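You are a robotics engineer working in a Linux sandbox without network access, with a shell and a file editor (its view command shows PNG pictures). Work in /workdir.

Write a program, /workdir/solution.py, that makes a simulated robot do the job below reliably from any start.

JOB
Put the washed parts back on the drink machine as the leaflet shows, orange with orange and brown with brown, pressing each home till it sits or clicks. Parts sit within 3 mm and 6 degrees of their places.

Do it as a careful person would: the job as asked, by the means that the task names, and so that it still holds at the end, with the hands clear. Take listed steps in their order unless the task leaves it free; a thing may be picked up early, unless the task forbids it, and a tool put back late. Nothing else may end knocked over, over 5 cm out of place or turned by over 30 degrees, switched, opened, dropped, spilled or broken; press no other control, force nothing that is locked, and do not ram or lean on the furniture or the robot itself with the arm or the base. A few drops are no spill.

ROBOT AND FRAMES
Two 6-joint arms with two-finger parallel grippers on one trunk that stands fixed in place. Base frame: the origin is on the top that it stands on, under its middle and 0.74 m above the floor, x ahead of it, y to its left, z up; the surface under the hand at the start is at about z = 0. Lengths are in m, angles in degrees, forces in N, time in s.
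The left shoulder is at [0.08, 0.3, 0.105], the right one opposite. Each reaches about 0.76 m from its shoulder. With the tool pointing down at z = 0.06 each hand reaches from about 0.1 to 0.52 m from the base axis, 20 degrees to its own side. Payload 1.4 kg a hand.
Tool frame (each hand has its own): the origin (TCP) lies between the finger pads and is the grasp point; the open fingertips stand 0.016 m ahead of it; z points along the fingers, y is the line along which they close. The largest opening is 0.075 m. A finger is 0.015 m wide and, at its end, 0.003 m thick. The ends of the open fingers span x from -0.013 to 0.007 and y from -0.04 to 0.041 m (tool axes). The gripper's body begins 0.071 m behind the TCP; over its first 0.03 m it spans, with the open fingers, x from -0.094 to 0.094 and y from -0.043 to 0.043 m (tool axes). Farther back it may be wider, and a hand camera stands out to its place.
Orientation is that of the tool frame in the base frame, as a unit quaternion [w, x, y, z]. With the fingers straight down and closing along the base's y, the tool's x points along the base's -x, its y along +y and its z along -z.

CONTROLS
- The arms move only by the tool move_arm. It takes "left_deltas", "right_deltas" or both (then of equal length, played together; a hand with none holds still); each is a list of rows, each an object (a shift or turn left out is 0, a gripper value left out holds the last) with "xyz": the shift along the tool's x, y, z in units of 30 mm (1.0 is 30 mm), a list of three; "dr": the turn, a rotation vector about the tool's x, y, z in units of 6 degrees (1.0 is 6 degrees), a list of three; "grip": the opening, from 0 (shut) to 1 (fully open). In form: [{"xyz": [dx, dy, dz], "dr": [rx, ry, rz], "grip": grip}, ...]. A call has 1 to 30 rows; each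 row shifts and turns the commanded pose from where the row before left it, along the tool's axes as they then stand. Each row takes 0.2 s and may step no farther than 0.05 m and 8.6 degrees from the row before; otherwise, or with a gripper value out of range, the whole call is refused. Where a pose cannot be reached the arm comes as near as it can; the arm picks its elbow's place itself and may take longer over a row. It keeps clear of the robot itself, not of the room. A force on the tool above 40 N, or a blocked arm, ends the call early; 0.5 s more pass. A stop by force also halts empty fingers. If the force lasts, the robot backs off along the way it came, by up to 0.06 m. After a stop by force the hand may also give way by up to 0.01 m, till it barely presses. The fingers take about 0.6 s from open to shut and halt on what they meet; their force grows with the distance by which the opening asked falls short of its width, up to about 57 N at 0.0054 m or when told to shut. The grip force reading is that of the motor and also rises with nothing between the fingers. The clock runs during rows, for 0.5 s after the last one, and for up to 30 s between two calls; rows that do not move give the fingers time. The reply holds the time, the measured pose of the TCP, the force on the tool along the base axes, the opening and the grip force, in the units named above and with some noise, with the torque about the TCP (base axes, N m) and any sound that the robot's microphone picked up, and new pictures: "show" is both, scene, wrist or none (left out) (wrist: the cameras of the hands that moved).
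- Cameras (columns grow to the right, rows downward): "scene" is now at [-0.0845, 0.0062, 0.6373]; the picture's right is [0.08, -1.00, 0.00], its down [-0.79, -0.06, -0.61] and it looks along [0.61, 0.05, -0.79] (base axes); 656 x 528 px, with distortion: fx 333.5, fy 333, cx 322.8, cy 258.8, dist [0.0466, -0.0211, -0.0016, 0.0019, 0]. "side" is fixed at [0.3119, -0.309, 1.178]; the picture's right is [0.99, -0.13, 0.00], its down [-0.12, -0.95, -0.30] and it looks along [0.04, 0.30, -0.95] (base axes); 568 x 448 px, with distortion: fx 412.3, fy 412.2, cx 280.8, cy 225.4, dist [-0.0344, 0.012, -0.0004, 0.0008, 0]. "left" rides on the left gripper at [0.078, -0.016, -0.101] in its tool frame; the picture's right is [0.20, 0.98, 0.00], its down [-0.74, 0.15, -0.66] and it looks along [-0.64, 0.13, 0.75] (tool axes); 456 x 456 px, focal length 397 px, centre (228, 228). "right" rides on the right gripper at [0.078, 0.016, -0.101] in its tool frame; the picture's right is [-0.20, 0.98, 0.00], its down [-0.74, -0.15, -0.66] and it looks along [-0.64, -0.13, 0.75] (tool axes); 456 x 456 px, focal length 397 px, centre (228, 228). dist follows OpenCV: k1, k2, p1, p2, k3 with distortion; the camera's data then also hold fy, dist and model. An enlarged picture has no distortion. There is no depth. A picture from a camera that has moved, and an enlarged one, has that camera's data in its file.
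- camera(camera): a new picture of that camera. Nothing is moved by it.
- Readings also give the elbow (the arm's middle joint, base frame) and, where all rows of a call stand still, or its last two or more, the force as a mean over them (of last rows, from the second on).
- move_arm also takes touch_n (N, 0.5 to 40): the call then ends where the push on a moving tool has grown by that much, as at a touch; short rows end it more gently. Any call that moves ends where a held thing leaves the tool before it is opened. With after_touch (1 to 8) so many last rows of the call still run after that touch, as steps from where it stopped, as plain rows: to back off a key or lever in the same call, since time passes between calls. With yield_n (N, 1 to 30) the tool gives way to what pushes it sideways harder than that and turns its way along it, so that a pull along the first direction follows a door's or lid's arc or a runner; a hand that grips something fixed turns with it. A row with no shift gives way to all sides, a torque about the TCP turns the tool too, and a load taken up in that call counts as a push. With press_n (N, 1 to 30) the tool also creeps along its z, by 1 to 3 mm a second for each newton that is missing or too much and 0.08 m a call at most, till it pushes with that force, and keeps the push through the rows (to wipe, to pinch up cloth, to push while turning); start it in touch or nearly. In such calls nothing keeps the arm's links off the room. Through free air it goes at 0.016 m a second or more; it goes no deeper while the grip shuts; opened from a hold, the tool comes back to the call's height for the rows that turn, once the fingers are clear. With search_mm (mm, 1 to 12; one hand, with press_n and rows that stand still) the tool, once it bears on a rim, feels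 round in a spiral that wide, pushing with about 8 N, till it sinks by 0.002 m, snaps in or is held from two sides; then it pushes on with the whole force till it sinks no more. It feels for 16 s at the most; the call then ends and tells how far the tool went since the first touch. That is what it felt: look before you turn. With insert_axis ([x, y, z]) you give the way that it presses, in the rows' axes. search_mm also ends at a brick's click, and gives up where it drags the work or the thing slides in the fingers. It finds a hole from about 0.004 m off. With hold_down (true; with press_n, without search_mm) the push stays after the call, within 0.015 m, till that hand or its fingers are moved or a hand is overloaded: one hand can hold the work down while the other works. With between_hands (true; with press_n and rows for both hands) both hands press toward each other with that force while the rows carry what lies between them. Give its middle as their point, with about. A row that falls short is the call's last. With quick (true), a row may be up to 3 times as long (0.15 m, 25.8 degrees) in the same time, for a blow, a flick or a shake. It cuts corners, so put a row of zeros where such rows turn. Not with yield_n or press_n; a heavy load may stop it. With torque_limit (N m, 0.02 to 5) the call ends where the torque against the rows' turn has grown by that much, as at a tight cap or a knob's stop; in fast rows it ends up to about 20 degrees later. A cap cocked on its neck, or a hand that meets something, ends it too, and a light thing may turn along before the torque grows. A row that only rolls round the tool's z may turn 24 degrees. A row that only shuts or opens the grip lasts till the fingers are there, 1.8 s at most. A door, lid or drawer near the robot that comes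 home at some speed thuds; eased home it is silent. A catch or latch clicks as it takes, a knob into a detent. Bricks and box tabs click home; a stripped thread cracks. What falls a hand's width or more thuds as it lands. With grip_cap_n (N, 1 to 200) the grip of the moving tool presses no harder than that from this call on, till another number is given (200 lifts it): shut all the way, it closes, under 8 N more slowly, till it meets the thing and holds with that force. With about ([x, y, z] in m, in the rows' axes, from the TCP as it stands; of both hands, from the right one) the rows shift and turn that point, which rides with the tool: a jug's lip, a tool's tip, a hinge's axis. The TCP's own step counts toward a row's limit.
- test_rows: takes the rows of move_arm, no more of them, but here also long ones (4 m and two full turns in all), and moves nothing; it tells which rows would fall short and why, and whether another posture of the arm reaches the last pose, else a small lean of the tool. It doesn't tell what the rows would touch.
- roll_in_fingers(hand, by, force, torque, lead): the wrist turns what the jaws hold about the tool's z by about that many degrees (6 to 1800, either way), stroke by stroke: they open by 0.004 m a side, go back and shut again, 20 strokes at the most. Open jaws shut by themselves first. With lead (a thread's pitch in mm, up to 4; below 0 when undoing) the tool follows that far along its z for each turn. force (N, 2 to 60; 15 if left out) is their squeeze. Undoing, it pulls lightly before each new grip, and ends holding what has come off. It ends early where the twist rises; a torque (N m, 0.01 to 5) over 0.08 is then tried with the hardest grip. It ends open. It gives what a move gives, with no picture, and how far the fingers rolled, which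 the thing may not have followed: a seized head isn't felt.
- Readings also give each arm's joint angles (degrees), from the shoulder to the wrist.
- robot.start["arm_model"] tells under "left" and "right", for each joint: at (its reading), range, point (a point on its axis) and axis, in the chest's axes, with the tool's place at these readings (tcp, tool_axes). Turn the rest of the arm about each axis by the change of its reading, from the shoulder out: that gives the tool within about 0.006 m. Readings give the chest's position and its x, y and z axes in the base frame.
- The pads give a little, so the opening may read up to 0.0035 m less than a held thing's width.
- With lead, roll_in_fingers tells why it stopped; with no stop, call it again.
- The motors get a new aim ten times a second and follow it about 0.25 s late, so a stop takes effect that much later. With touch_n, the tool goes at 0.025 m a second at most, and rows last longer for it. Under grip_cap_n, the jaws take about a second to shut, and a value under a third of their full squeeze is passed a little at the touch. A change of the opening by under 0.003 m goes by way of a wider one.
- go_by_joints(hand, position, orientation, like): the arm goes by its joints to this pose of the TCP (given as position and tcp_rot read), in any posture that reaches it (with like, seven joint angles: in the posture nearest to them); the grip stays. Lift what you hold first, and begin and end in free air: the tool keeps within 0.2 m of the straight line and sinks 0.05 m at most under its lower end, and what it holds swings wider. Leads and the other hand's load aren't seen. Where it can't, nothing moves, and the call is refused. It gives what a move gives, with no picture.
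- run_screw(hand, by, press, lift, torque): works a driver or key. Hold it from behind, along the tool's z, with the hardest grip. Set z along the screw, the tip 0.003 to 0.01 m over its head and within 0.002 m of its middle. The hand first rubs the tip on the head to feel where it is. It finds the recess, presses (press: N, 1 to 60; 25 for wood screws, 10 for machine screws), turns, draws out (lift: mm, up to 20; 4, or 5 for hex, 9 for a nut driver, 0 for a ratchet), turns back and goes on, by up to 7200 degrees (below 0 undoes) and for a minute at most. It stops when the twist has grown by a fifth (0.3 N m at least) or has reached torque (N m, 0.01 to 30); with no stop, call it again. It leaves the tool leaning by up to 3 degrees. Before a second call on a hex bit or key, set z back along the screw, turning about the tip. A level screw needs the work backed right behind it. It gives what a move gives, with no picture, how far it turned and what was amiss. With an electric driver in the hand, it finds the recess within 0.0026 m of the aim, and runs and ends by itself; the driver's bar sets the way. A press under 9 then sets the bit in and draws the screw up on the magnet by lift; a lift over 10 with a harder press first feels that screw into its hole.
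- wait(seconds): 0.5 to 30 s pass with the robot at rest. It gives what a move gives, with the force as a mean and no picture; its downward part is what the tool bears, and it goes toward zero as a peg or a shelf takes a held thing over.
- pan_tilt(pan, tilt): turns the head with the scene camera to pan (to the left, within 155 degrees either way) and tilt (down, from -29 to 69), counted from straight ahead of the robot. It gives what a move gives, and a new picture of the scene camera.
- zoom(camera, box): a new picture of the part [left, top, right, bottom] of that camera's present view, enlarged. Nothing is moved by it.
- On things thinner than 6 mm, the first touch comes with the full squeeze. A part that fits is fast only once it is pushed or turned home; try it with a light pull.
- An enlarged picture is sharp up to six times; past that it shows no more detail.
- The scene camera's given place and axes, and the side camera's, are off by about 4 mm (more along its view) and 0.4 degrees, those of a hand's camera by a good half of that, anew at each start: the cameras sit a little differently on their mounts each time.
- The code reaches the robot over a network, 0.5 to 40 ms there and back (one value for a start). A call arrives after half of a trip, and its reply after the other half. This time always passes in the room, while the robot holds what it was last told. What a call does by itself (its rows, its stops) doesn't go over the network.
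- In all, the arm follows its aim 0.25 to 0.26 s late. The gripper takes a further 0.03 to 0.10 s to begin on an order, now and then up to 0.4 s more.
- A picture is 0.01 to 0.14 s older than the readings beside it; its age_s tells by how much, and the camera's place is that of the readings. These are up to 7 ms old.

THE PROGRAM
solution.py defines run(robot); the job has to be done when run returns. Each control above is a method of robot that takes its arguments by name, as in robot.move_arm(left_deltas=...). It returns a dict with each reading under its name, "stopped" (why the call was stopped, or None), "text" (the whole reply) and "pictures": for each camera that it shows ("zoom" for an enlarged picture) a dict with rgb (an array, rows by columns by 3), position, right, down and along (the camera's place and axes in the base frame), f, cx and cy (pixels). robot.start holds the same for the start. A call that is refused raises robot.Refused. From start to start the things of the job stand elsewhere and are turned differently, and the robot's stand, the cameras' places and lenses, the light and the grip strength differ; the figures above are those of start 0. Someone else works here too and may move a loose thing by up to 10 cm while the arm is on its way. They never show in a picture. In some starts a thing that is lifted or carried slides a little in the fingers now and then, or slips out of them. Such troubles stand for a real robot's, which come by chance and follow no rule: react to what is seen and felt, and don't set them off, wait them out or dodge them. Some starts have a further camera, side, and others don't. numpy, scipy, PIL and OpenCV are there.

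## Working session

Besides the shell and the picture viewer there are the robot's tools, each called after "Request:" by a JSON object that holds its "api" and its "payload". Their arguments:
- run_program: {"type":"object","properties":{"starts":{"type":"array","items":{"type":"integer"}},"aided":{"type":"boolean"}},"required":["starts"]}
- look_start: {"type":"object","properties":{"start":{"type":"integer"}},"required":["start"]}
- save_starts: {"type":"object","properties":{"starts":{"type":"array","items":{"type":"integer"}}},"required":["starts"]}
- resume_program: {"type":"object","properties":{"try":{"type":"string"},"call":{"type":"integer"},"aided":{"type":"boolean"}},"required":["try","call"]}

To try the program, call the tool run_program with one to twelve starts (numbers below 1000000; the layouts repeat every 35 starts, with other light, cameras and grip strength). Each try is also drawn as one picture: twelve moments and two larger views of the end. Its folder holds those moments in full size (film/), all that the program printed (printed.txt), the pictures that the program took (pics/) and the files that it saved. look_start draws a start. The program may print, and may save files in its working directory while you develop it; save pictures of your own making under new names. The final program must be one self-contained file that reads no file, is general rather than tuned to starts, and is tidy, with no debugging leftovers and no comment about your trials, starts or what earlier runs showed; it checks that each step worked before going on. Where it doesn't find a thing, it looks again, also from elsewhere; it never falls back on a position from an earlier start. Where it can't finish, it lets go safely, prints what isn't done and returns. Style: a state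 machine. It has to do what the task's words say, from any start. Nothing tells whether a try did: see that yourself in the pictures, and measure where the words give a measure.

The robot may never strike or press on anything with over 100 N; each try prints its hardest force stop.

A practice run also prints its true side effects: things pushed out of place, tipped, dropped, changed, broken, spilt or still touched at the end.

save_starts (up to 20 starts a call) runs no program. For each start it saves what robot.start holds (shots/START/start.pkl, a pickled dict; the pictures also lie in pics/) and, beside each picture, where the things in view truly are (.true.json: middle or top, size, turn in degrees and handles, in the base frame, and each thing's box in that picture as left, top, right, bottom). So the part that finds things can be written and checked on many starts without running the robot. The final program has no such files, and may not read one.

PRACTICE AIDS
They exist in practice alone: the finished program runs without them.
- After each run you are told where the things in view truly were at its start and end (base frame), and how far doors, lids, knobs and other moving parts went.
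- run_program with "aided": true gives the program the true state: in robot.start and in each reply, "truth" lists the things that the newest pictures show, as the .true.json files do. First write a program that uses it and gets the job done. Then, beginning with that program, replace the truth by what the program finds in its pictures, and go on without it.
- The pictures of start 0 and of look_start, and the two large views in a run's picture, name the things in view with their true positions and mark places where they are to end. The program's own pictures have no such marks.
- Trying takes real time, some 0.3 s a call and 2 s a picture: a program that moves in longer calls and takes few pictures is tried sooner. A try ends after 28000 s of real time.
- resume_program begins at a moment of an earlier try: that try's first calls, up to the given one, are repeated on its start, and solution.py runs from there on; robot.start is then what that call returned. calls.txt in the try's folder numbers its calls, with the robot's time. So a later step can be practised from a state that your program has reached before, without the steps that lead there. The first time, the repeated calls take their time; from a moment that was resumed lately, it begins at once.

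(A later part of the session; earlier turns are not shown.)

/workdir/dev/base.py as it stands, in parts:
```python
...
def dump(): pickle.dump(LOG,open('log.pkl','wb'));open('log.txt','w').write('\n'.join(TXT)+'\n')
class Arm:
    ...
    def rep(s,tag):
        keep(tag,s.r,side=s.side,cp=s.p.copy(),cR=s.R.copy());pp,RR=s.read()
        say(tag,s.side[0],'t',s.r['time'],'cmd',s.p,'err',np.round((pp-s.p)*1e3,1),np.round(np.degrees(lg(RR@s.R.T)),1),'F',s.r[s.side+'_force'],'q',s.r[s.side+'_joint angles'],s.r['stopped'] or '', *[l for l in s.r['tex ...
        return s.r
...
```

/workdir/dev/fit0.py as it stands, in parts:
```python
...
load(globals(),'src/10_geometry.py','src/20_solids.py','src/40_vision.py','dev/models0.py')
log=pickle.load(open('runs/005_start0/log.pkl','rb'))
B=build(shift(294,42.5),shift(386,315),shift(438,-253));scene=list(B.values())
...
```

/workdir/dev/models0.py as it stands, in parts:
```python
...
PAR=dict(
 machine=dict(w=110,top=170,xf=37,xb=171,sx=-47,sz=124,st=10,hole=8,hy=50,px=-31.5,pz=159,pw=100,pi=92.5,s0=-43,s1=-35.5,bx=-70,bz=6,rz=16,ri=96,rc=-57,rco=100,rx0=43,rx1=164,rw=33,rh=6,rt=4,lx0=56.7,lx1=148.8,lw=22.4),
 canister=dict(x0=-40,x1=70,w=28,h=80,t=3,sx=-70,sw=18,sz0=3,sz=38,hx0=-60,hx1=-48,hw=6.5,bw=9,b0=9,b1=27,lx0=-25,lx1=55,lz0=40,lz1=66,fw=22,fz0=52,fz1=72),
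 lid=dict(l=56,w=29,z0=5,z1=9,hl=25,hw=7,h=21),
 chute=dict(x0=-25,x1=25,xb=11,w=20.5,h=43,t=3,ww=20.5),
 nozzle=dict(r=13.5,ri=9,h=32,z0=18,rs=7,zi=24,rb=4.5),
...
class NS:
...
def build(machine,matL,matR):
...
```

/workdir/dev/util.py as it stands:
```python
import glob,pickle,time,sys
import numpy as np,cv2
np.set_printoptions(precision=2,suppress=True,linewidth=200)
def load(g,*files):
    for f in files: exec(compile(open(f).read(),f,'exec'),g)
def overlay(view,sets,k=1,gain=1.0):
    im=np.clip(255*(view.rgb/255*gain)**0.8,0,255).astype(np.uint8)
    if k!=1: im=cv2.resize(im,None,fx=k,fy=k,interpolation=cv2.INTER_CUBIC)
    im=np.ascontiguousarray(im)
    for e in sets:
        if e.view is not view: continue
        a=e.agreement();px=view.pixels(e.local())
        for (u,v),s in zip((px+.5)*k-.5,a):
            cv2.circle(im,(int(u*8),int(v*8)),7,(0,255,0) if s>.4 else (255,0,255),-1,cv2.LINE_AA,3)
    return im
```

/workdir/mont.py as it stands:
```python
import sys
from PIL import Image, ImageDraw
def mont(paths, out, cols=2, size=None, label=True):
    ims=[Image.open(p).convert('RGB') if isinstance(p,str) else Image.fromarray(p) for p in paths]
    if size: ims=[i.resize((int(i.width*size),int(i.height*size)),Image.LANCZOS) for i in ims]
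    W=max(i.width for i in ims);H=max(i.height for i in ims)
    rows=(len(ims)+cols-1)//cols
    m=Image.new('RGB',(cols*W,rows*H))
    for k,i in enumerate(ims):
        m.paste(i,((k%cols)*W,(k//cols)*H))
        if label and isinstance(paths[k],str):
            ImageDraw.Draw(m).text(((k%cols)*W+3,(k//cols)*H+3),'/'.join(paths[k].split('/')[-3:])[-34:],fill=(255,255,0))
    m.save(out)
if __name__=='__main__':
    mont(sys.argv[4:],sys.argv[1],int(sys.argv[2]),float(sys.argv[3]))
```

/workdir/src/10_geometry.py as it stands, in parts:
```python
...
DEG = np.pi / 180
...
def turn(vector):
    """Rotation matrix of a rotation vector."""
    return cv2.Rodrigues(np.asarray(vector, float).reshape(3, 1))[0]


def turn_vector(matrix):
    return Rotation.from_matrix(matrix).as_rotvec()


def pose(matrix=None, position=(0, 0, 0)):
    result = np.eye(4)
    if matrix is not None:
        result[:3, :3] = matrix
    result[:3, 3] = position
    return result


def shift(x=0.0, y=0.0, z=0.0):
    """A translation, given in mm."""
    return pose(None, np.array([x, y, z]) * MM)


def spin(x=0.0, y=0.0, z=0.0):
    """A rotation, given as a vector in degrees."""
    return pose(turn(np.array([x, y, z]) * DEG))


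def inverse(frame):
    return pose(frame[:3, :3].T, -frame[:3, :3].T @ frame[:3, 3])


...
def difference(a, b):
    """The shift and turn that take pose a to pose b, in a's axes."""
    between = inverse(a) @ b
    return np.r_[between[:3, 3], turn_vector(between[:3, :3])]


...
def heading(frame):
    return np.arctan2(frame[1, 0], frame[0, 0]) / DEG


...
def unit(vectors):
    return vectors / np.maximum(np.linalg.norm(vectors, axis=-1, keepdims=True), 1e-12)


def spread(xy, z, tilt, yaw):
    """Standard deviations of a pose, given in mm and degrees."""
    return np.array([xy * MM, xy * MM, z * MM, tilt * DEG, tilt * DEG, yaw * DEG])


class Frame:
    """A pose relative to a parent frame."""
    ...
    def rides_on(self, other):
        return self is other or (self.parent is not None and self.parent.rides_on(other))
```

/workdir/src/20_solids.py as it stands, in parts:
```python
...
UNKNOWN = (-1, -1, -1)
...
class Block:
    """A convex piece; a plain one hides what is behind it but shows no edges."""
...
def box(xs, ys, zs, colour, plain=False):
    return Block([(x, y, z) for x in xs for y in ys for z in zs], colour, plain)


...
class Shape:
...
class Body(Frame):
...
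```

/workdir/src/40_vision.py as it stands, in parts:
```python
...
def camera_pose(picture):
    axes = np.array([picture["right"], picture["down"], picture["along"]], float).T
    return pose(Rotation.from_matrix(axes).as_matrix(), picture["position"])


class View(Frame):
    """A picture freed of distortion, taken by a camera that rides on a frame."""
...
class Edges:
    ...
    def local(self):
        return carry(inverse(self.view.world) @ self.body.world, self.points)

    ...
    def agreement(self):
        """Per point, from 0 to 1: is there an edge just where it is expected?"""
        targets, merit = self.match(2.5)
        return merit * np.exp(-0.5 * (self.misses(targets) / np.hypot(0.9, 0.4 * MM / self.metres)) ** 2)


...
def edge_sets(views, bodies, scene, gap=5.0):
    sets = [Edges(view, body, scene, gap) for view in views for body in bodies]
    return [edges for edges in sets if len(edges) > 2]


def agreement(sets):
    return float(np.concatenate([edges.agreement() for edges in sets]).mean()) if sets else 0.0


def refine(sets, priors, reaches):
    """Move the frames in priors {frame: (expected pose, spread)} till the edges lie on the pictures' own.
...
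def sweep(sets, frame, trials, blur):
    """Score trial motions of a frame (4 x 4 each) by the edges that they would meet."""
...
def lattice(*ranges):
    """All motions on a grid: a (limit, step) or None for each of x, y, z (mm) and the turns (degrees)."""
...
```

View /workdir/pics/a.png

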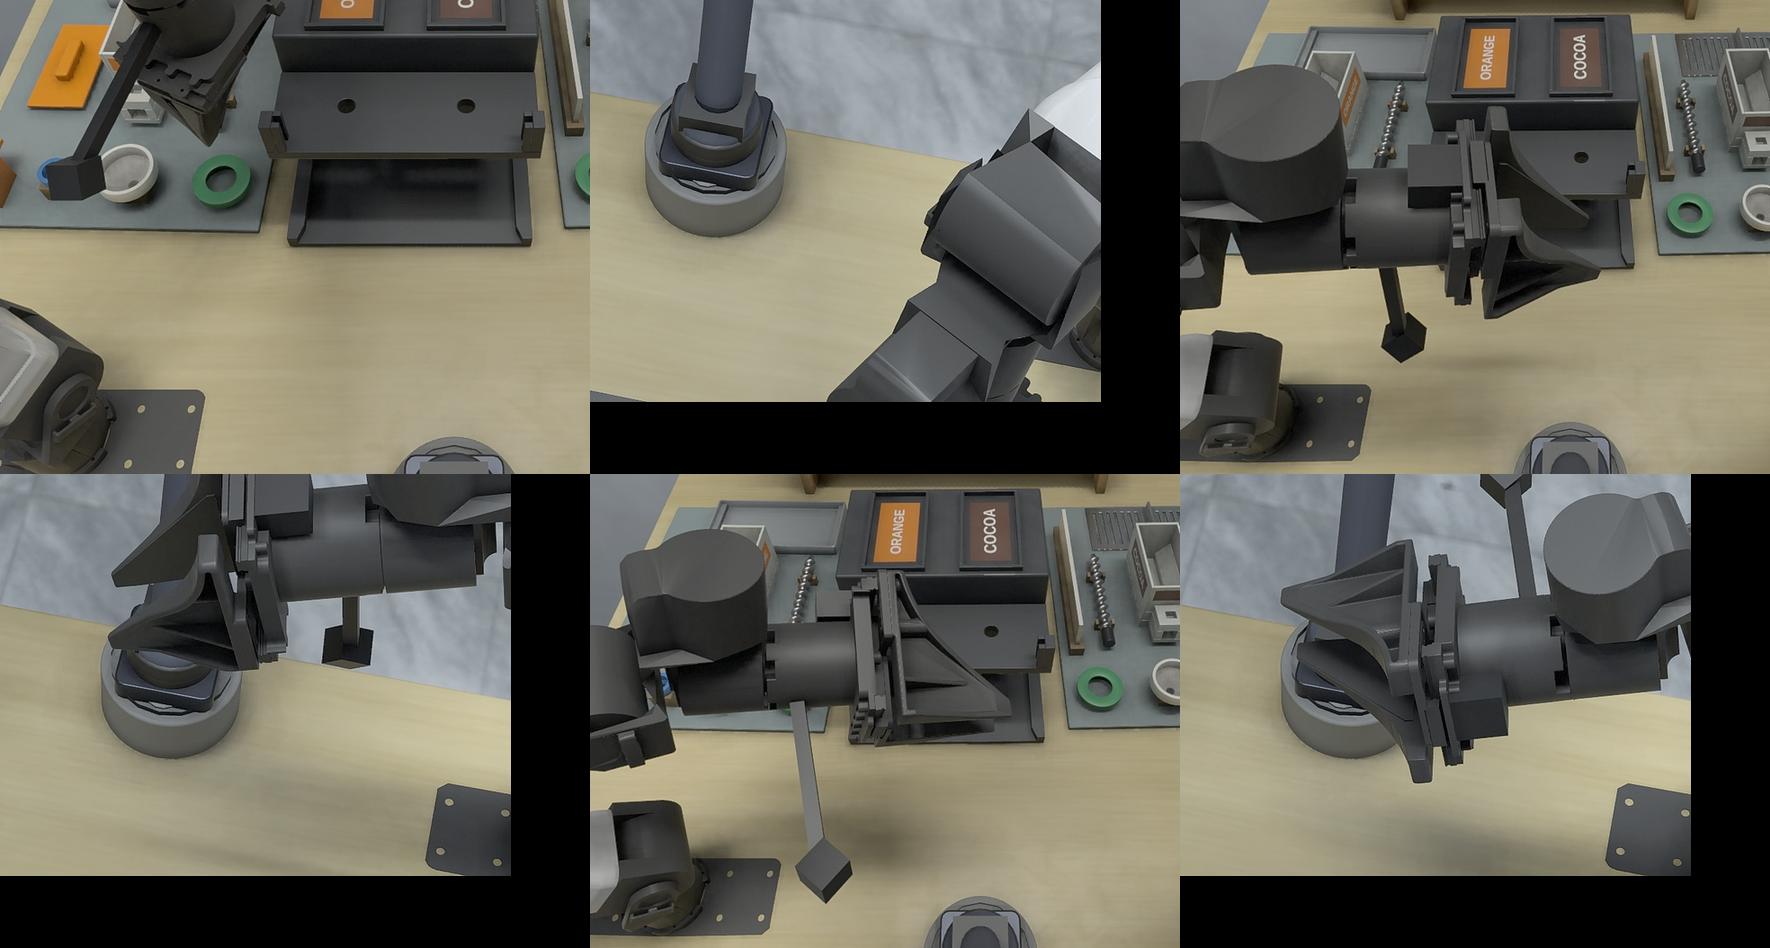

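View /workdir/pics/b.png

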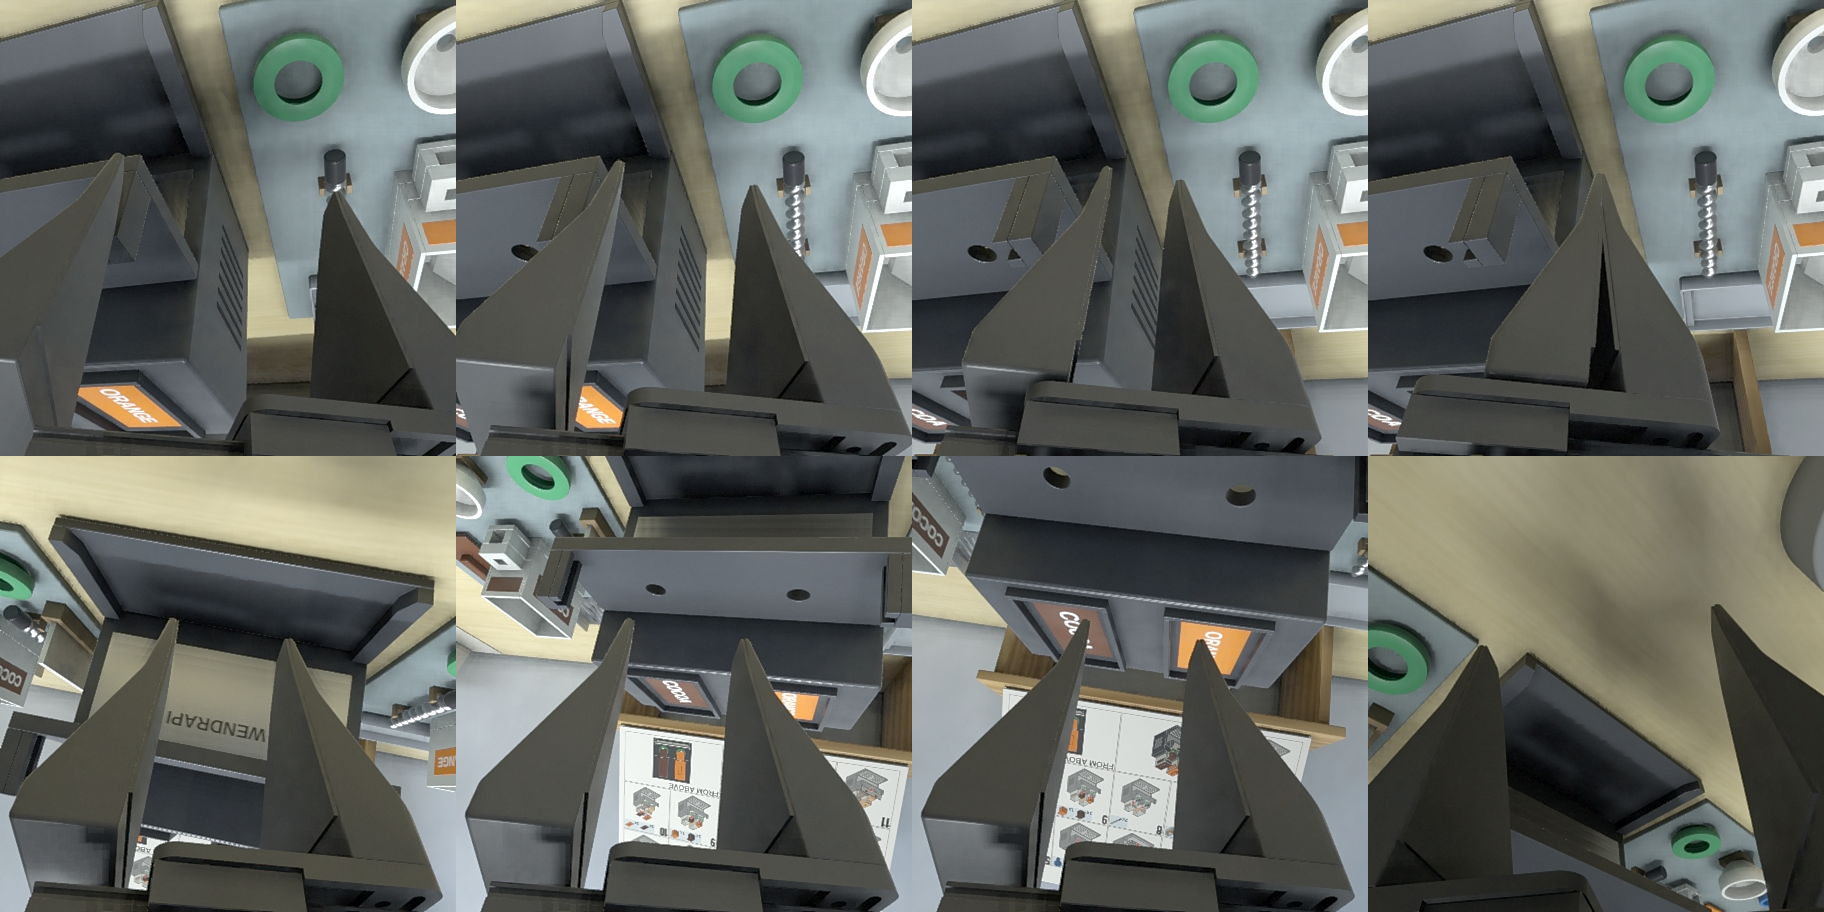

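```bash
cd /workdir; sed -n 5,13p runs/006_start12/log.txt | cut -c1-330; echo; python3 - <<'EOF'
import pickle,glob,numpy as np
log=pickle.load(open('runs/006_start16/log.pkl','rb'))
last=None
for r in log:
    for t in r.get('truth',[]):
        if t['name']=='orange canister' and t['centre']!=last: last=t['centre'];print(r.get('time'),r['tag'],last,t['yaw'])
print([r.keys() for r in log if r['tag']=='s'][0])
EOF
head -3 runs/006_start16/log.txt | cut -c1-200
```

```text
jump l t 8.6 cmd [0.13 0.1  0.15] err [114.8  96.5   6.6] [-4.1 -2.9 32.3] F [4.7, -1.2, 4.0] q [28.5, -7.6, 0.0, 103.8, 78.9, 89.2, 0.8] stopped (left hand): the force on the tool passed its limit at 40 N (the readings are from after the stop); the commanded pose is now the measured one
grip l t 10.4 cmd [0.13 0.1  0.15] err [115.3  98.2   6.6] [-4.1 -2.9 32.3] F [3.0, -2.0, 3.5] q [28.0, -7.6, 0.0, 103.9, 78.9, 89.1, 0.4]  left joints allow a turn about the tool's z of: [120.0, -130.0]
grip l t 12.3 cmd [0.13 0.1  0.15] err [114.5  97.3   6.5] [-4.2 -2.6 32.2] F [1.5, -0.6, 0.7] q [28.1, -7.6, 0.0, 103.9, 79.0, 88.8, 0.4]  left joints allow a turn about the tool's z of: [120.0, -130.0]
grip l t 14.3 cmd [0.13 0.1  0.15] err [114.6  97.6   6.4] [-4.2 -2.6 32.1] F [3.1, -1.5, 3.3] q [28.0, -7.6, 0.0, 103.9, 79.0, 88.8, 0.2]  left joints allow a turn about the tool's z of: [120.0, -130.0]
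grip l t 16.2 cmd [0.13 0.1  0.15] err [114.6  97.7   6.3] [-4.2 -2.6 32.2] F [2.1, -1.8, 2.2] q [28.0, -7.6, 0.0, 103.9, 79.0, 88.8, 0.2]  left joints allow a turn about the tool's z of: [120.0, -130.0]
jump l t 17.6 cmd [0.13 0.   0.25] err [ 0.7  6.7 -4.6] [2.3 1.2 0.6] F [1.3, 0.1, 2.8] q [73.3, -42.6, 0.0, 132.5, 17.6, 83.9, -1.1] 
 l t 19.9 cmd [0.13 0.   0.25] err [-1.5  2.7  1.3] [ 0.6  0.7 -0.2] F [1.3, -1.1, 0.8] q [73.6, -42.6, 0.0, 132.7, 15.8, 83.4, -1.2]  left joints allow a turn about the tool's z of: [120.0, -120.0]
jump l t 21.2 cmd [0.13 0.   0.25] err [ 3.5  1.  -5.8] [ 2.3 -4.6  0.1] F [-0.3, -3.2, 4.2] q [58.6, -43.1, 0.0, 140.8, 9.8, 70.9, 69.0] 
jump l t 22.4 cmd [0.17 0.1  0.15] err [  1.  -18.4  -3.8] [-5.4  1.1  2.3] F [0.5, 4.9, -5.2] q [63.4, -16.0, 0.0, 113.4, 64.2, 101.0, 44.8] 

0.0 start [0.389, 0.303, 0.048] -91.0
1.0 up [0.386, 0.333, 0.048] -89.0
dict_keys(['stopped', 'text', '4.01 times; it has an f, cx and cy of its own', 'truth', 'pictures', 'tag', 'cam'])
up l t 1.0 cmd [0.36 0.3  0.16] err [-0.9 -3.9  3.9] [-0.7  0.2  0.3] F [2.5, -1.4, 6.1] q [0.3, 7.2, 0.0, 87.2, 75.9, 89.4, 0.7]  left joints allow a turn about the tool's z of: [120.0, -120.0]
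jump l t 2.4 cmd [0.15 0.47 0.17] err [1.8 6.4 2. ] [1.4 0.2 1.2] F [3.2, 2.9, 4.0] q [-61.0, -15.3, 0.0, 106.1, 78.3, 89.2, -9.8] 
up r t 3.4 cmd [ 0.36 -0.3   0.16] err [-2.   4.4  4.4] [ 0.9  0.2 -0.3] F [2.4, 1.4, 5.6] q [0.3, 7.0, 0.0, 87.3, 76.0, 89.2, 0.7]  right joints allow a turn about the tool's z of: [120.0, -120.0]
```

```bash
cd /workdir
python3 - <<'EOF'
import pickle,glob,numpy as np,cv2
from mont import mont
log=pickle.load(open('runs/006_start14/log.pkl','rb'))
g=lambda r:np.clip(255*(list(r['pictures'].values())[0]['rgb']/255)**.55,0,255).astype(np.uint8)
G=[r for r in log if r['tag']=='grip']
mont([cv2.resize(g(G[i])[140:],None,fx=2,fy=2,interpolation=cv2.INTER_CUBIC) for i in (0,1,2,3)],'pics/b.png',2)
print([(r['left_width'],r['right_width']) for r in G])
import sys;sys.path.insert(0,'dev')
from util import *
load(globals(),'src/10_geometry.py','src/20_solids.py','src/40_vision.py')
np.set_printoptions(precision=4)
for s in (0,1,2,3):
  st=pickle.load(open(f'shots/{s}/start.pkl','rb'))
  for h in('left','right'):
    q=st[h+'_tcp_rot'];T=pose(Rotation.from_quat(q[1:]+q[:1]).as_matrix(),st[h+'_position'])
    M=inverse(T)@camera_pose(st['pictures'][h]);p=st['pictures'][h];print(h,M[:3,3],turn_vector(M[:3,:3])/DEG,p['f'],p['cx'],p['cy'],p['rgb'].shape,p.get('dist'))
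EOF
```

```text
[(0.075, 0.0753), (0.0448, 0.0753), (0.023, 0.0753), (0.0, 0.0753), (0.038, 0.0753), (0.038, 0.0451), (0.038, 0.023), (0.038, 0.0)]
left [ 0.0783 -0.016  -0.1011] [-34.3228 -27.9931  74.7745] 396.8 228.0 228.0 (456, 456, 3) None
right [ 0.0778  0.0158 -0.1001] [-29.6005 -36.2859  96.775 ] 396.8 228.0 228.0 (456, 456, 3) None
left [ 0.0785 -0.016  -0.1007] [-34.3963 -27.8549  74.745 ] 396.8 228.0 228.0 (456, 456, 3) None
right [ 0.078   0.0162 -0.1001] [-29.4924 -36.1197  96.7841] 396.8 228.0 228.0 (456, 456, 3) None
left [ 0.0778 -0.0165 -0.1009] [-34.2754 -27.7744  74.7269] 396.8 228.0 228.0 (456, 456, 3) None
right [ 0.0782  0.0162 -0.1   ] [-29.4271 -36.1842  96.7927] 396.8 228.0 228.0 (456, 456, 3) None
left [ 0.0782 -0.0159 -0.1007] [-34.3305 -28.0008  74.7002] 396.8 228.0 228.0 (456, 456, 3) None
right [ 0.0781  0.0157 -0.1   ] [-29.5178 -36.2127  96.8263] 396.8 228.0 228.0 (456, 456, 3) None
```

View /workdir/pics/b.png

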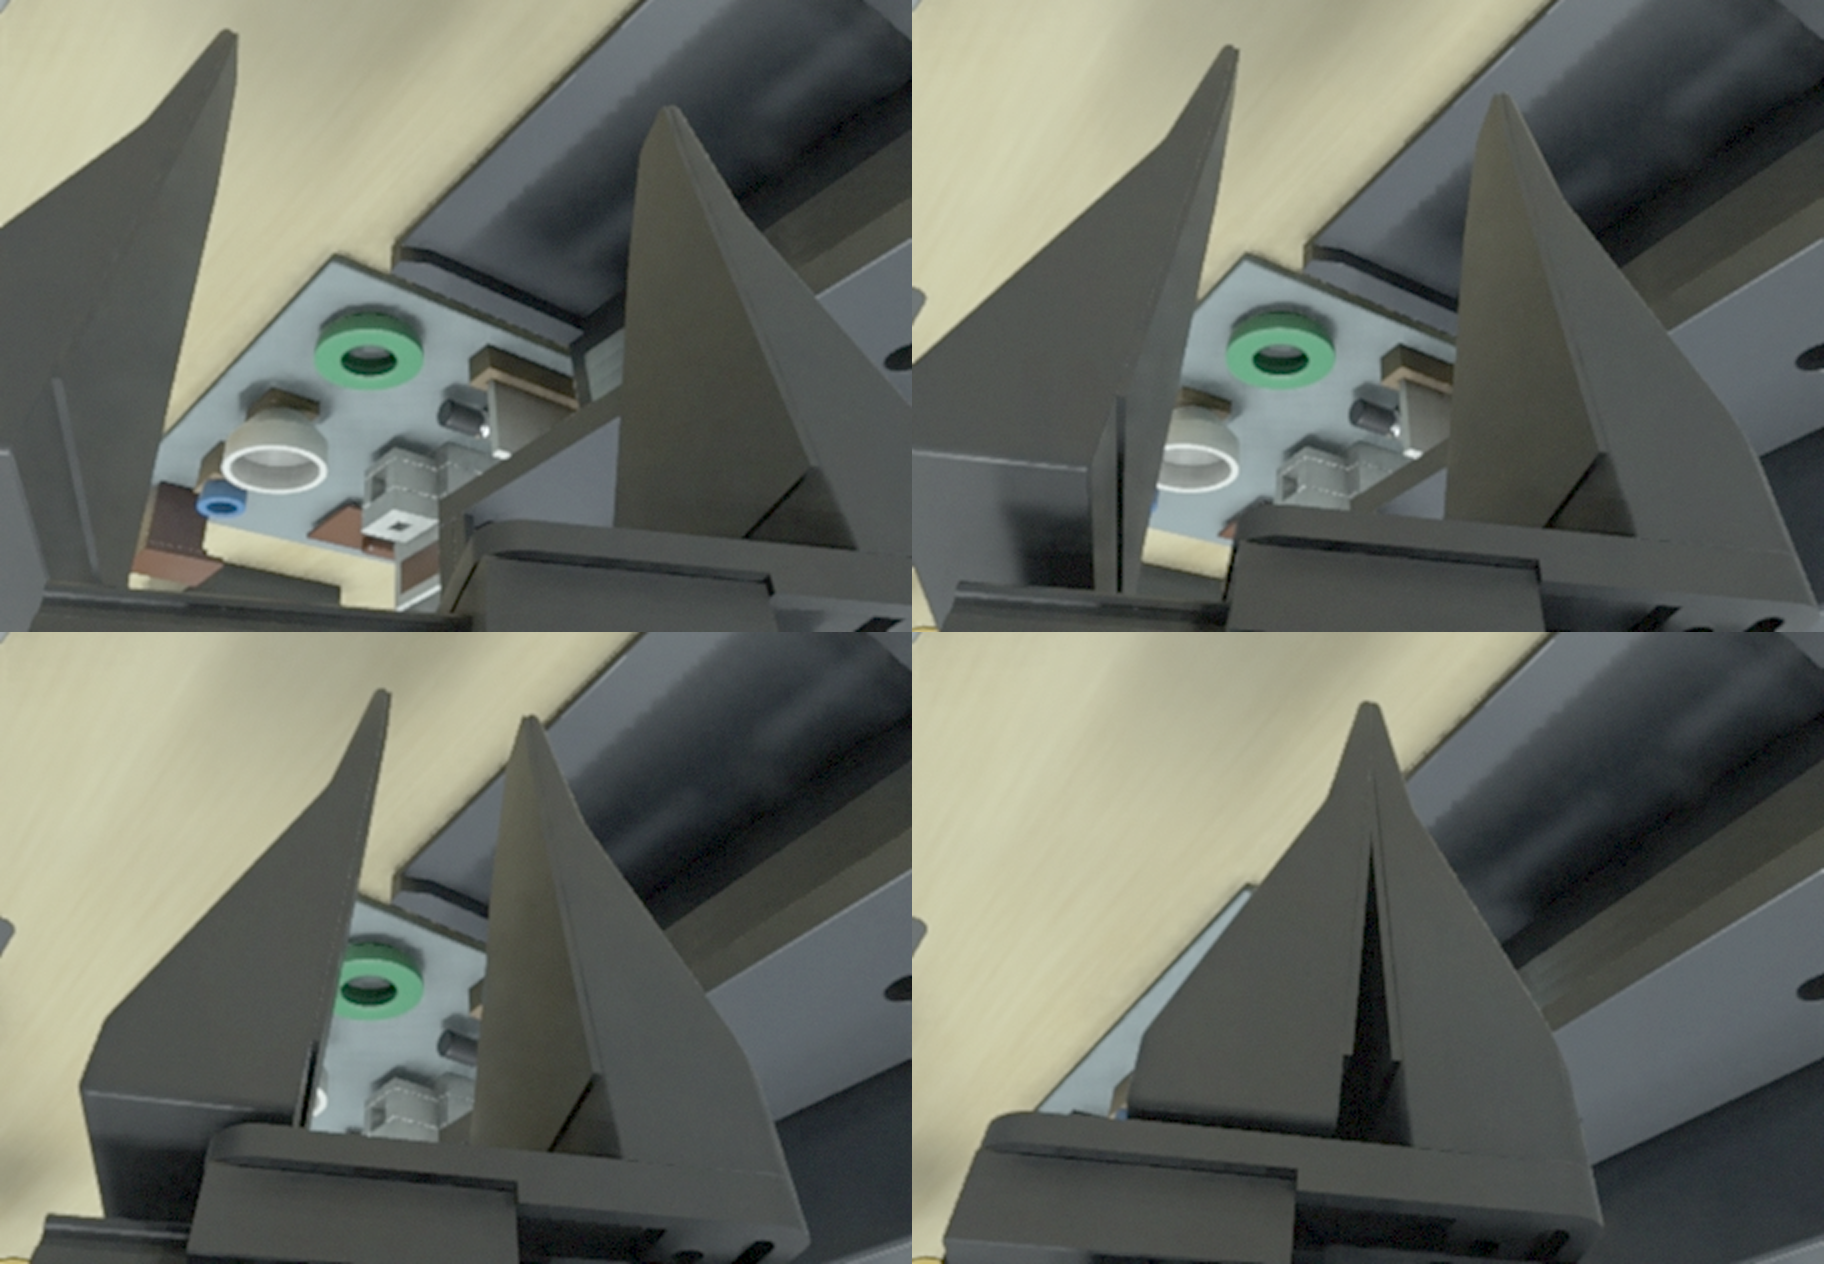

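```bash
cd /workdir; python3 - <<'EOF'
import sys;sys.path.insert(0,'dev')
from util import *
load(globals(),'src/10_geometry.py','src/20_solids.py','src/40_vision.py')
np.set_printoptions(precision=1)
M=pose(turn(np.array([-34.33,-27.92,74.74])*DEG),[.0782,-.016,-.1008])
W=[.075,.0448,.023,0]
def tri(name,sg,obs):
    A=np.zeros((3,3));b=np.zeros(3)
    for k,(X,Y) in obs.items():
        d=M[:3,:3]@unit(np.array([(X/2-228)/396.8,(Y/2+140-228)/396.8,1]));o=M[:3,3]-[0,sg*W[k]/2,0];Q=np.eye(3)-np.outer(d,d);A+=Q;b+=Q@o
    print(name,np.linalg.solve(A,b)*1e3)
def ony(name,sg,k,X,Y,y=0):
    d=M[:3,:3]@unit(np.array([(X/2-228)/396.8,(Y/2+140-228)/396.8,1]));o=M[:3,3]-[0,sg*W[k]/2,0];print(name,(o+d*(y*sg*1e-3-o[1])/d[1])*1e3)
tri('A tip',-1,{0:(228,31),1:(318,46),2:(382,58),3:(453,70)})
tri('A kink',-1,{0:(145,123),1:(256,138),2:(331,153),3:(416,168)})
tri('A up',-1,{2:(103,393),3:(231,405)});tri('A low',-1,{2:(81,456),3:(216,468)})
tri('A notch',-1,{0:(55,378),1:(208,397),2:(315,410),3:(438,423)});tri('A base',-1,{0:(8,450),1:(175,467),2:(298,480)})
tri('B tip',1,{0:(672,107),1:(590,94),2:(530,84),3:(462,72)});tri('B kink',1,{0:(745,215),1:(653,202),2:(583,190),3:(500,178)})
tri('B far',1,{0:(641,153),1:(566,142),2:(510,130)});tri('B notch',1,{0:(810,467),1:(690,452),2:(596,440),3:(485,428)})
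tri('B up',1,{1:(818,412),2:(738,403),3:(640,392)})
tri('B bot',1,{0:(615,528),1:(532,518),2:(472,508)});tri('A bot',-1,{0:(128,590),1:(226,595)})
tri('B rack',1,{0:(483,524),1:(334,510),2:(213,497),3:(80,484)});tri('B rack2',1,{0:(771,577),1:(626,562),2:(517,551),3:(384,538)})
tri('B rack3',1,{1:(905,600),2:(808,590),3:(690,580)})
tri('B f',1,{0:(860,548),1:(724,535),2:(622,523),3:(500,512)})
EOF
```

```text
A tip [ 4.8 -1.6 12.8]
A kink [  5.2  -6.9 -14.2]
A up [ 10.3 -23.5 -58.9]
A low [  9.2 -23.5 -64.6]
A notch [  6.7  -3.6 -55.9]
A base [  5.7  -4.9 -63. ]
B tip [ 5.3  0.3 11.9]
B kink [  6.6   5.7 -15.5]
B far [-9.3  1.  17.2]
B notch [  5.    2.7 -54.9]
B up [  5.4  20.9 -48.1]
B bot [-52.    2.2 -35.4]
A bot [-60.8  -2.5 -49. ]
B rack [  4.5 -35.3 -64.9]
B rack2 [  6.9  -7.5 -68.4]
B rack3 [  6.8  21.4 -69.5]
B f [  7.    3.3 -64.8]
```

```bash
cd /workdir; cat >> dev/models0.py <<'EOF'
GREY=(48,48,46)
PAR['finger']=dict(tz=16,tx0=-9,tx1=4.5,ty=2.2,kz=-14,kx0=-34,kx1=5.5,ky=6.3,ky0=.6,mz=-56,mx0=-69,mx1=7,my=22.5,my0=2)
PAR['machine'].update(pz0=30,pz1=105,pww=95,steelx=36.8)
_make=make
def make(kind,tint=ORANGE):
    if kind=='finger':
        p=NS(PAR[kind]);s=tint
        ring=lambda z,x0,x1,y0,y1:[(x,s*y,z) for x in(x0,x1) for y in(y0,y1)]
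        a,b,c=ring(p.tz,p.tx0,p.tx1,0,p.ty),ring(p.kz,p.kx0,p.kx1,p.ky0,p.ky),ring(p.mz,p.mx0,p.mx1,p.my0,p.my)
        return Shape(Block(a+b,GREY),Block(b+c,GREY),Block(ring(-55,-70,9,1,25)+ring(-72,-85,9,1,25),UNKNOWN,True),box((-20,9) if s>0 else(-90,-60),(-38*s,24*s),(-85,-63),UNKNOWN,True))
    return _make(kind,tint)
PALM=Shape(box((-94,7),(-45,45),(-101,-72),UNKNOWN,True))
MOUNT={'left':pose(turn(np.array([-34.33,-27.92,74.74])*DEG),[.0782,-.016,-.1008]),'right':pose(turn(np.array([-29.5,-36.2,96.8])*DEG),[.0780,.016,-.1001])}
EOF
cat > dev/fit1.py <<'EOF'
import sys;sys.path[:0]=['dev','.']
from util import *
from mont import mont
load(globals(),'src/10_geometry.py','src/20_solids.py','src/40_vision.py','dev/models0.py')
U=np.array([1e3]*3+[1/DEG]*3)
def find(views,frame,bodies,scene,trials,blur,sp,gap=8):
    sets=edge_sets(views,bodies,scene,gap);s=sweep(sets,frame,trials,blur);frame.local=frame.local@trials[s.argmax()]
    sets=edge_sets(views,bodies,scene,gap);refine(sets,{frame:(frame.local,sp)},(6,4,3));return s.max(),agreement(sets)
FLAT=spread(10,.001,.001,3)
RUNS=[]
for path in ['runs/005_start0','runs/006_start12','runs/006_start14','runs/006_start16']:
    log=pickle.load(open(path+'/log.pkl','rb'))
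    B=build(shift(300,20),shift(400,300),shift(400,-250));scene=list(B.values())
    r=[r for r in log if r['tag']=='scene'][0];p=r['pictures']['scene'];cams={'scene':Frame(camera_pose(p))};ov=View(p,cams['scene'])
    for n in('machine','matL','matR'):
        t=time.time();print(path,n,find([ov],B[n],[b for b in scene if b.rides_on(B[n])],scene if n!='machine' else scene[:2],lattice((80,5),(60,5),None,None,None,(9,3)),1.3,FLAT),B[n].local[:2,3]*1e3,heading(B[n].local),time.time()-t)
    views=[];pri={B[n]:(B[n].local,FLAT) for n in('machine','matL','matR')}
    if '16' in path: c=B['canisterL'];c.local=c.local@shift(-3,30)@spin(z=2);pri[c]=(c.local,FLAT)
    for r in log:
        if 'zoom' in r['pictures'] and r['tag']!='hand':
            p=r['pictures']['zoom'];c=cams.setdefault(r['cam'],Frame(camera_pose(p)));views.append(View(p,c))
    for c in cams.values(): pri[c]=(c.local,spread(4,6,.4,.4))
    vs=[v for v in views if v.parent is cams['scene']]
    for k in range(2): sets=edge_sets(vs,scene[1:],scene,14);refine(sets,{f:v for f,v in pri.items() if f is not cams['side']},(12,8,5) if k==0 else (5,3))
    c=cams['side'];vs=[v for v in views if v.parent is c];sets=edge_sets(vs,scene[1:],scene,14);tr=lattice(None,None,None,(1.5,.12),(1.5,.12),None);c.local=c.local@tr[sweep(sets,c,tr,3.0).argmax()]
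    refine(sets,{c:pri[c]},(8,6,4,3))
    sets=edge_sets(views,scene[1:],scene,14);refine(sets,pri,(5,4,3));print(agreement(sets),[difference(pri[c][0],c.local)*U for c in cams.values()],[(B[n].local[:2,3]*1e3,round(heading(B[n].local),1)) for n in('machine','matL','matR')])
    groups=[(v,scene[1:],scene) for v in views]
    eyes={h:Frame(MOUNT[h]) for h in MOUNT}
    for r in log:
        for h in MOUNT:
            if h in r['pictures'] and r['tag'] in('w','grip') and not('005' in path and h=='right' and r['time']>39):
                p=r['pictures'][h];eye=Frame(camera_pose(p));v=View(p,eye);hand=Frame(inverse(MOUNT[h]),eye)
                G=[Body('palm',PALM,None,hand)]
                for s in(1,-1):
                    b=Body('f',make('finger',s),shift(y=s*r[h+'_width']*500),hand);b.kind='finger';b.tint=s;G.append(b)
                sc=scene+G;e0=eye.local
                sets=edge_sets([v],scene[1:],sc,10)
                if sum(map(len,sets))<60: continue
                tr=lattice(None,None,None,(7,.5),(7,.5),(6,1.5));s=sweep(sets,eye,tr,2.5);eye.local=eye.local@tr[s.argmax()]
                for k in range(2): sets=edge_sets([v],scene[1:],sc,6);refine(sets,{eye:(e0,spread(10,10,4,4))},(10,8,6,4) if k==0 else(5,3,3))
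                a=agreement(sets);d=difference(e0@inverse(MOUNT[h]),eye.local@inverse(MOUNT[h]))*U
                print('   ',h[0],r['tag'],np.array(r[h+'_joint angles'])[[0,1,3,4,5,6]].round(),'a%.2f'%a,d.round(1))
                if a>.35: pri[eye]=(e0,spread(10,10,4,4));groups.append((v,scene[1:],sc));v.G=G;v.hand=hand;v.side=h;v.r={k:x for k,x in r.items() if k!='pictures'}
    for g in groups: g[0].slopes={}
    RUNS.append(dict(B=B,pri=pri,groups=groups,cams=cams))
for R in RUNS:
    for g in R['groups']: g[0].rgb=g[0].rgb.astype(np.uint8)
pickle.dump(RUNS,open('dev/bundle.pkl','wb'))
EOF
python3 dev/fit1.py
```

```text
runs/005_start0 machine (np.float64(0.6467346500706028), 0.6906151443194803) [292.83  40.38] 0.2136314431964681 0.27858948707580566
runs/005_start0 matL (np.float64(0.5022038986615818), 0.5554403813750829) [386.95 317.12] -0.2958348451868379 0.3701810836791992
runs/005_start0 matR (np.float64(0.5201806168058025), 0.5576739322352406) [ 441.44 -253.5 ] 0.515916567191128 0.4211239814758301
0.57292573711222 [array([-1.36, -0.69,  3.67, -0.28,  0.07,  0.08]), array([-0.59,  2.16,  3.33, -0.1 , -0.22, -0.18])] [(array([291.16,  40.88]), np.float64(0.2)), (array([385.73, 316.1 ]), np.float64(-0.0)), (array([ 439.54, -251.95]), np.float64(0.2))]
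    l w [-23. -22. 124.  78.  89.  -4.] a0.52 [ 0.6 -4.   5.5  3.9  2.1 -1.8]
    l w [ 14. -25. 129.  76.  89.   4.] a0.36 [ 3.5  4.3  6.4  0.2  1.6 -2.9]
    l w [ -1. -28. 135.  67.  91.   6.] a0.36 [ 3.1  2.5  5.2  2.6  2.4 -1.8]
    l w [ 16.  -9. 109.  86.  89.  -2.] a0.52 [-0.5  7.   5.8  0.5  2.  -3.2]
    l w [ 1.  8. 99. 81. 90. -9.] a0.50 [-0.8  1.2  0.7  1.9  3.2 -2.5]
    l w [18. 20. 78. 85. 91. -1.] a0.44 [ 5.5 10.   2.6  0.6  3.9 -2.6]
    l w [ 93. -17. 119.  58. 106.  51.] a0.61 [10.2 29.8 10.3 -3.6  3.8 -0.6]
    l w [100. -16. 129.  49. 124.  66.] a0.40 [ 7.4 21.6 12.6 -5.4  2.5 -0.1]
    l w [ 85. -11.  90.  80. 105.  44.] a0.56 [10.9 22.8  9.3 -3.2  3.9 -0.8]
    l w [66.  0. 79. 83. 99. 36.] a0.58 [ 8.2 20.5  9.  -2.2  4.3 -1.5]
    l w [ 62.   8.  64.  85. 106.  38.] a0.55 [ 6.8 17.3 13.8 -2.6  3.8 -0.8]
    r w [-11.  -8. 122.  66.  89.  -2.] a0.53 [-2.4  9.9 -2.3 -1.9  2.  -0.6]
runs/006_start12 machine (np.float64(0.626674821352389), 0.6357840148952739) [295.98  39.98] -0.0022718962502864515 0.22423362731933594
runs/006_start12 matL (np.float64(0.5017249767596905), 0.5548447701317293) [422.3  309.87] -1.5007236555353087 0.45806336402893066
runs/006_start12 matR (np.float64(0.4841420168517738), 0.5207512530707871) [ 426.3  -233.47] 1.2299934547570426 0.45682740211486816
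0.5674039203445126 [array([ 0.88,  0.09,  3.18, -0.42, -0.04,  0.19]), array([ 0.75,  2.29,  2.13,  0.02,  0.02, -0.04])] [(array([291.11,  39.33]), np.float64(-0.1)), (array([418.08, 307.36]), np.float64(-1.5)), (array([ 420.55, -231.75]), np.float64(1.1))]
    l grip [ 28.  -8. 104.  79.  89.   0.] a0.42 [-2.7 -5.8 -3.1  1.3 -2.6 -1.8]
    l grip [ 28.  -8. 104.  79.  89.   0.] a0.40 [-5.6 -5.3 -1.8  1.3 -1.7 -2.1]
    l grip [ 28.  -8. 104.  79.  89.   0.] a0.39 [-4.8 -4.7 -2.6  1.7 -1.8 -1.9]
    l grip [ 28.  -8. 104.  79.  89.   0.] a0.39 [-4.8 -5.9 -1.2  1.1 -2.1 -1.9]
    l w [ 79. -12. 124.  54. 121.  64.] a0.37 [ 2.2 -9.7 -4.3  3.8 -0.7 -1.8]
    l w [ 69. -14.  96.  74. 111.  41.] a0.47 [  2.8 -11.9  -6.5   3.6  -2.5  -2.5]
    l w [ 56.  -5.  85.  76. 110.  38.] a0.62 [  2.1 -12.5  -4.2   3.   -3.   -2.5]
    r grip [ 69.  -4. 103.  80.  89.   8.] a0.52 [ 3.7  1.2  7.4 -0.9  1.9  3.1]
    r grip [ 69.  -4. 103.  80.  89.   8.] a0.55 [ 2.4 -2.1  0.8 -2.3  3.1  2.8]
    r grip [ 69.  -4. 103.  80.  89.   8.] a0.58 [ 2.4 -1.  -2.  -2.3  3.6  2.7]
    r grip [ 69.  -4. 103.  80.  89.   8.] a0.48 [ 1.5 -5.3  1.2 -3.2  2.8  2.8]
    r w [ 82.   6. 109.  54. 122.  68.] a0.40 [ 6.8 -3.8 -0.4  1.1  3.4  1.5]
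    r w [ 75.   5.  81.  75. 113.  46.] a0.56 [ 6.4 -2.5 10.   0.7  2.6  1.6]
    r w [ 64.  12.  64.  81. 113.  45.] a0.59 [ 4.2 -4.  11.8  0.4  2.3  1.6]
runs/006_start14 machine (np.float64(0.6113742659116361), 0.6150449869457566) [290.08  43.42] -0.14940076886228795 0.4200775623321533
runs/006_start14 matL (np.float64(0.4617121251566069), 0.4966979311109895) [359.13 318.77] -2.001448928506146 0.566840410232544
runs/006_start14 matR (np.float64(0.5232270154459723), 0.5404235461923896) [ 380.88 -218.49] 0.7515720088582213 0.6369850635528564
0.5472238373642089 [array([-0.14,  2.8 ,  3.57, -0.07,  0.19, -0.31]), array([-2.68, -2.49, -4.01, -0.2 ,  0.19, -0.19])] [(array([286.28,  40.59]), np.float64(0.3)), (array([354.44, 312.76]), np.float64(-1.6)), (array([ 380.1 , -220.45]), np.float64(0.7))]
    l grip [ 69.  -4. 104.  82.  90.   8.] a0.52 [ -4.5 -12.5   2.8  -2.1  -3.5   4.4]
    l grip [ 69.  -4. 103.  82.  90.   9.] a0.54 [ -4.4 -12.2   2.5  -2.   -3.4   4.5]
    l grip [ 69.  -4. 103.  82.  90.   9.] a0.59 [ -4.2 -12.5   2.2  -2.1  -3.3   4.6]
    l grip [ 69.  -4. 103.  82.  90.   9.] a0.64 [ -3.6 -12.    2.1  -2.   -3.4   4.8]
    l w [ 79. -12. 123.  55. 121.  65.] a0.33 [ 2.2 -7.5 -3.   2.4 -2.6  5.3]
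    l w [ 70. -13.  96.  74. 112.  41.] a0.53 [  5.2 -15.   -6.    0.7  -3.5   3.9]
    l w [ 56.  -5.  84.  76. 110.  37.] a0.50 [  4.1 -12.9  -3.    0.5  -3.9   4.1]
    r grip [ 69.  -4. 104.  80.  89.   8.] a0.52 [-6.1 17.1  3.1 -2.8 -3.6 -3.5]
    r grip [ 69.  -4. 104.  81.  89.   8.] a0.55 [-6.4 17.  -1.3 -3.2 -3.  -3.5]
    r grip [ 69.  -4. 104.  81.  89.   8.] a0.51 [-6.3 16.5 -2.3 -3.4 -2.8 -3.6]
    r grip [ 69.  -4. 103.  81.  89.   8.] a0.38 [-5.4 12.8 -8.9 -5.3 -3.  -3.4]
    r w [ 81.   4. 108.  61. 121.  63.] a0.38 [ 3.7 11.4 -2.2 -3.   0.5 -0.9]
    r w [ 75.   4.  81.  75. 113.  46.] a0.36 [ 2.3 15.1 -1.4 -4.2 -1.1 -2.1]
    r w [ 64.  12.  66.  81. 113.  46.] a0.57 [ 7.9 15.3 -4.7 -4.2 -1.5 -2.2]
runs/006_start16 machine (np.float64(0.5909963058213056), 0.629326897414723) [295.31  38.45] 0.14772728819371764 0.3394505977630615
runs/006_start16 matL (np.float64(0.3976263205210368), 0.4240101577055089) [394.45 303.93] -1.3209402899555234 0.6186566352844238
runs/006_start16 matR (np.float64(0.503867593770662), 0.5307175950348637) [ 439.03 -246.04] -3.7039525746664244 0.6234643459320068
0.5781058701342641 [array([ 2.69,  1.67,  3.5 , -0.16, -0.17, -0.01]), array([-1.72,  4.13,  4.1 ,  0.32, -0.13,  0.19])] [(array([292.52,  37.6 ]), np.float64(0.1)), (array([390.81, 301.08]), np.float64(-1.2)), (array([ 436.45, -245.97]), np.float64(-4.2))]
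    l grip [ 69.  -4. 103.  81.  90.   8.] a0.51 [-6.3 -8.5  6.6  0.3 -3.3 -0.4]
    l grip [ 69.  -4. 103.  81.  90.   8.] a0.58 [ -5.2 -14.3   2.7   0.3  -2.9  -1.1]
    l grip [ 69.  -4. 103.  81.  90.   8.] a0.63 [ -5.6 -16.7   2.9  -0.5  -2.7  -1. ]
    l grip [ 69.  -4. 103.  81.  90.   8.] a0.67 [ -4.7 -16.1   2.7  -0.2  -3.   -0.9]
    l w [ 79. -12. 123.  54. 122.  65.] a0.39 [  0.7 -11.7   1.1   2.5  -0.6  -0.8]
    l w [ 70. -13.  97.  74. 111.  41.] a0.56 [  4.1 -17.3  -2.3   1.9  -2.3  -1.5]
    l w [ 57.  -4.  85.  76. 110.  38.] a0.59 [  2.7 -15.5  -2.7   1.9  -2.2  -1.5]
    r grip [ 69.  -4. 104.  80.  89.   8.] a0.51 [-3.9 14.7  0.6  2.1 -2.5  1.8]
    r grip [ 69.  -4. 103.  80.  89.   8.] a0.56 [-4.   8.9  1.4  1.  -2.5  1.2]
    r grip [ 69.  -4. 103.  80.  89.   8.] a0.56 [-4.   7.1  3.6  0.8 -2.8  0.9]
    r grip [ 69.  -4. 103.  81.  89.   8.] a0.45 [-4.9  7.9  2.5  0.4 -2.8  1.5]
    r w [ 82.   5. 108.  55. 122.  67.] a0.57 [ 3.6  6.  -2.  -1.2 -1.8  2.2]
    r w [ 75.   4.  80.  75. 113.  46.] a0.59 [ 1.9  9.9 -4.3 -1.3 -2.1  1.8]
    r w [ 64.  13.  65.  81. 113.  46.] a0.58 [-0.5  6.9 -2.9 -1.6 -2.   1.8]
```

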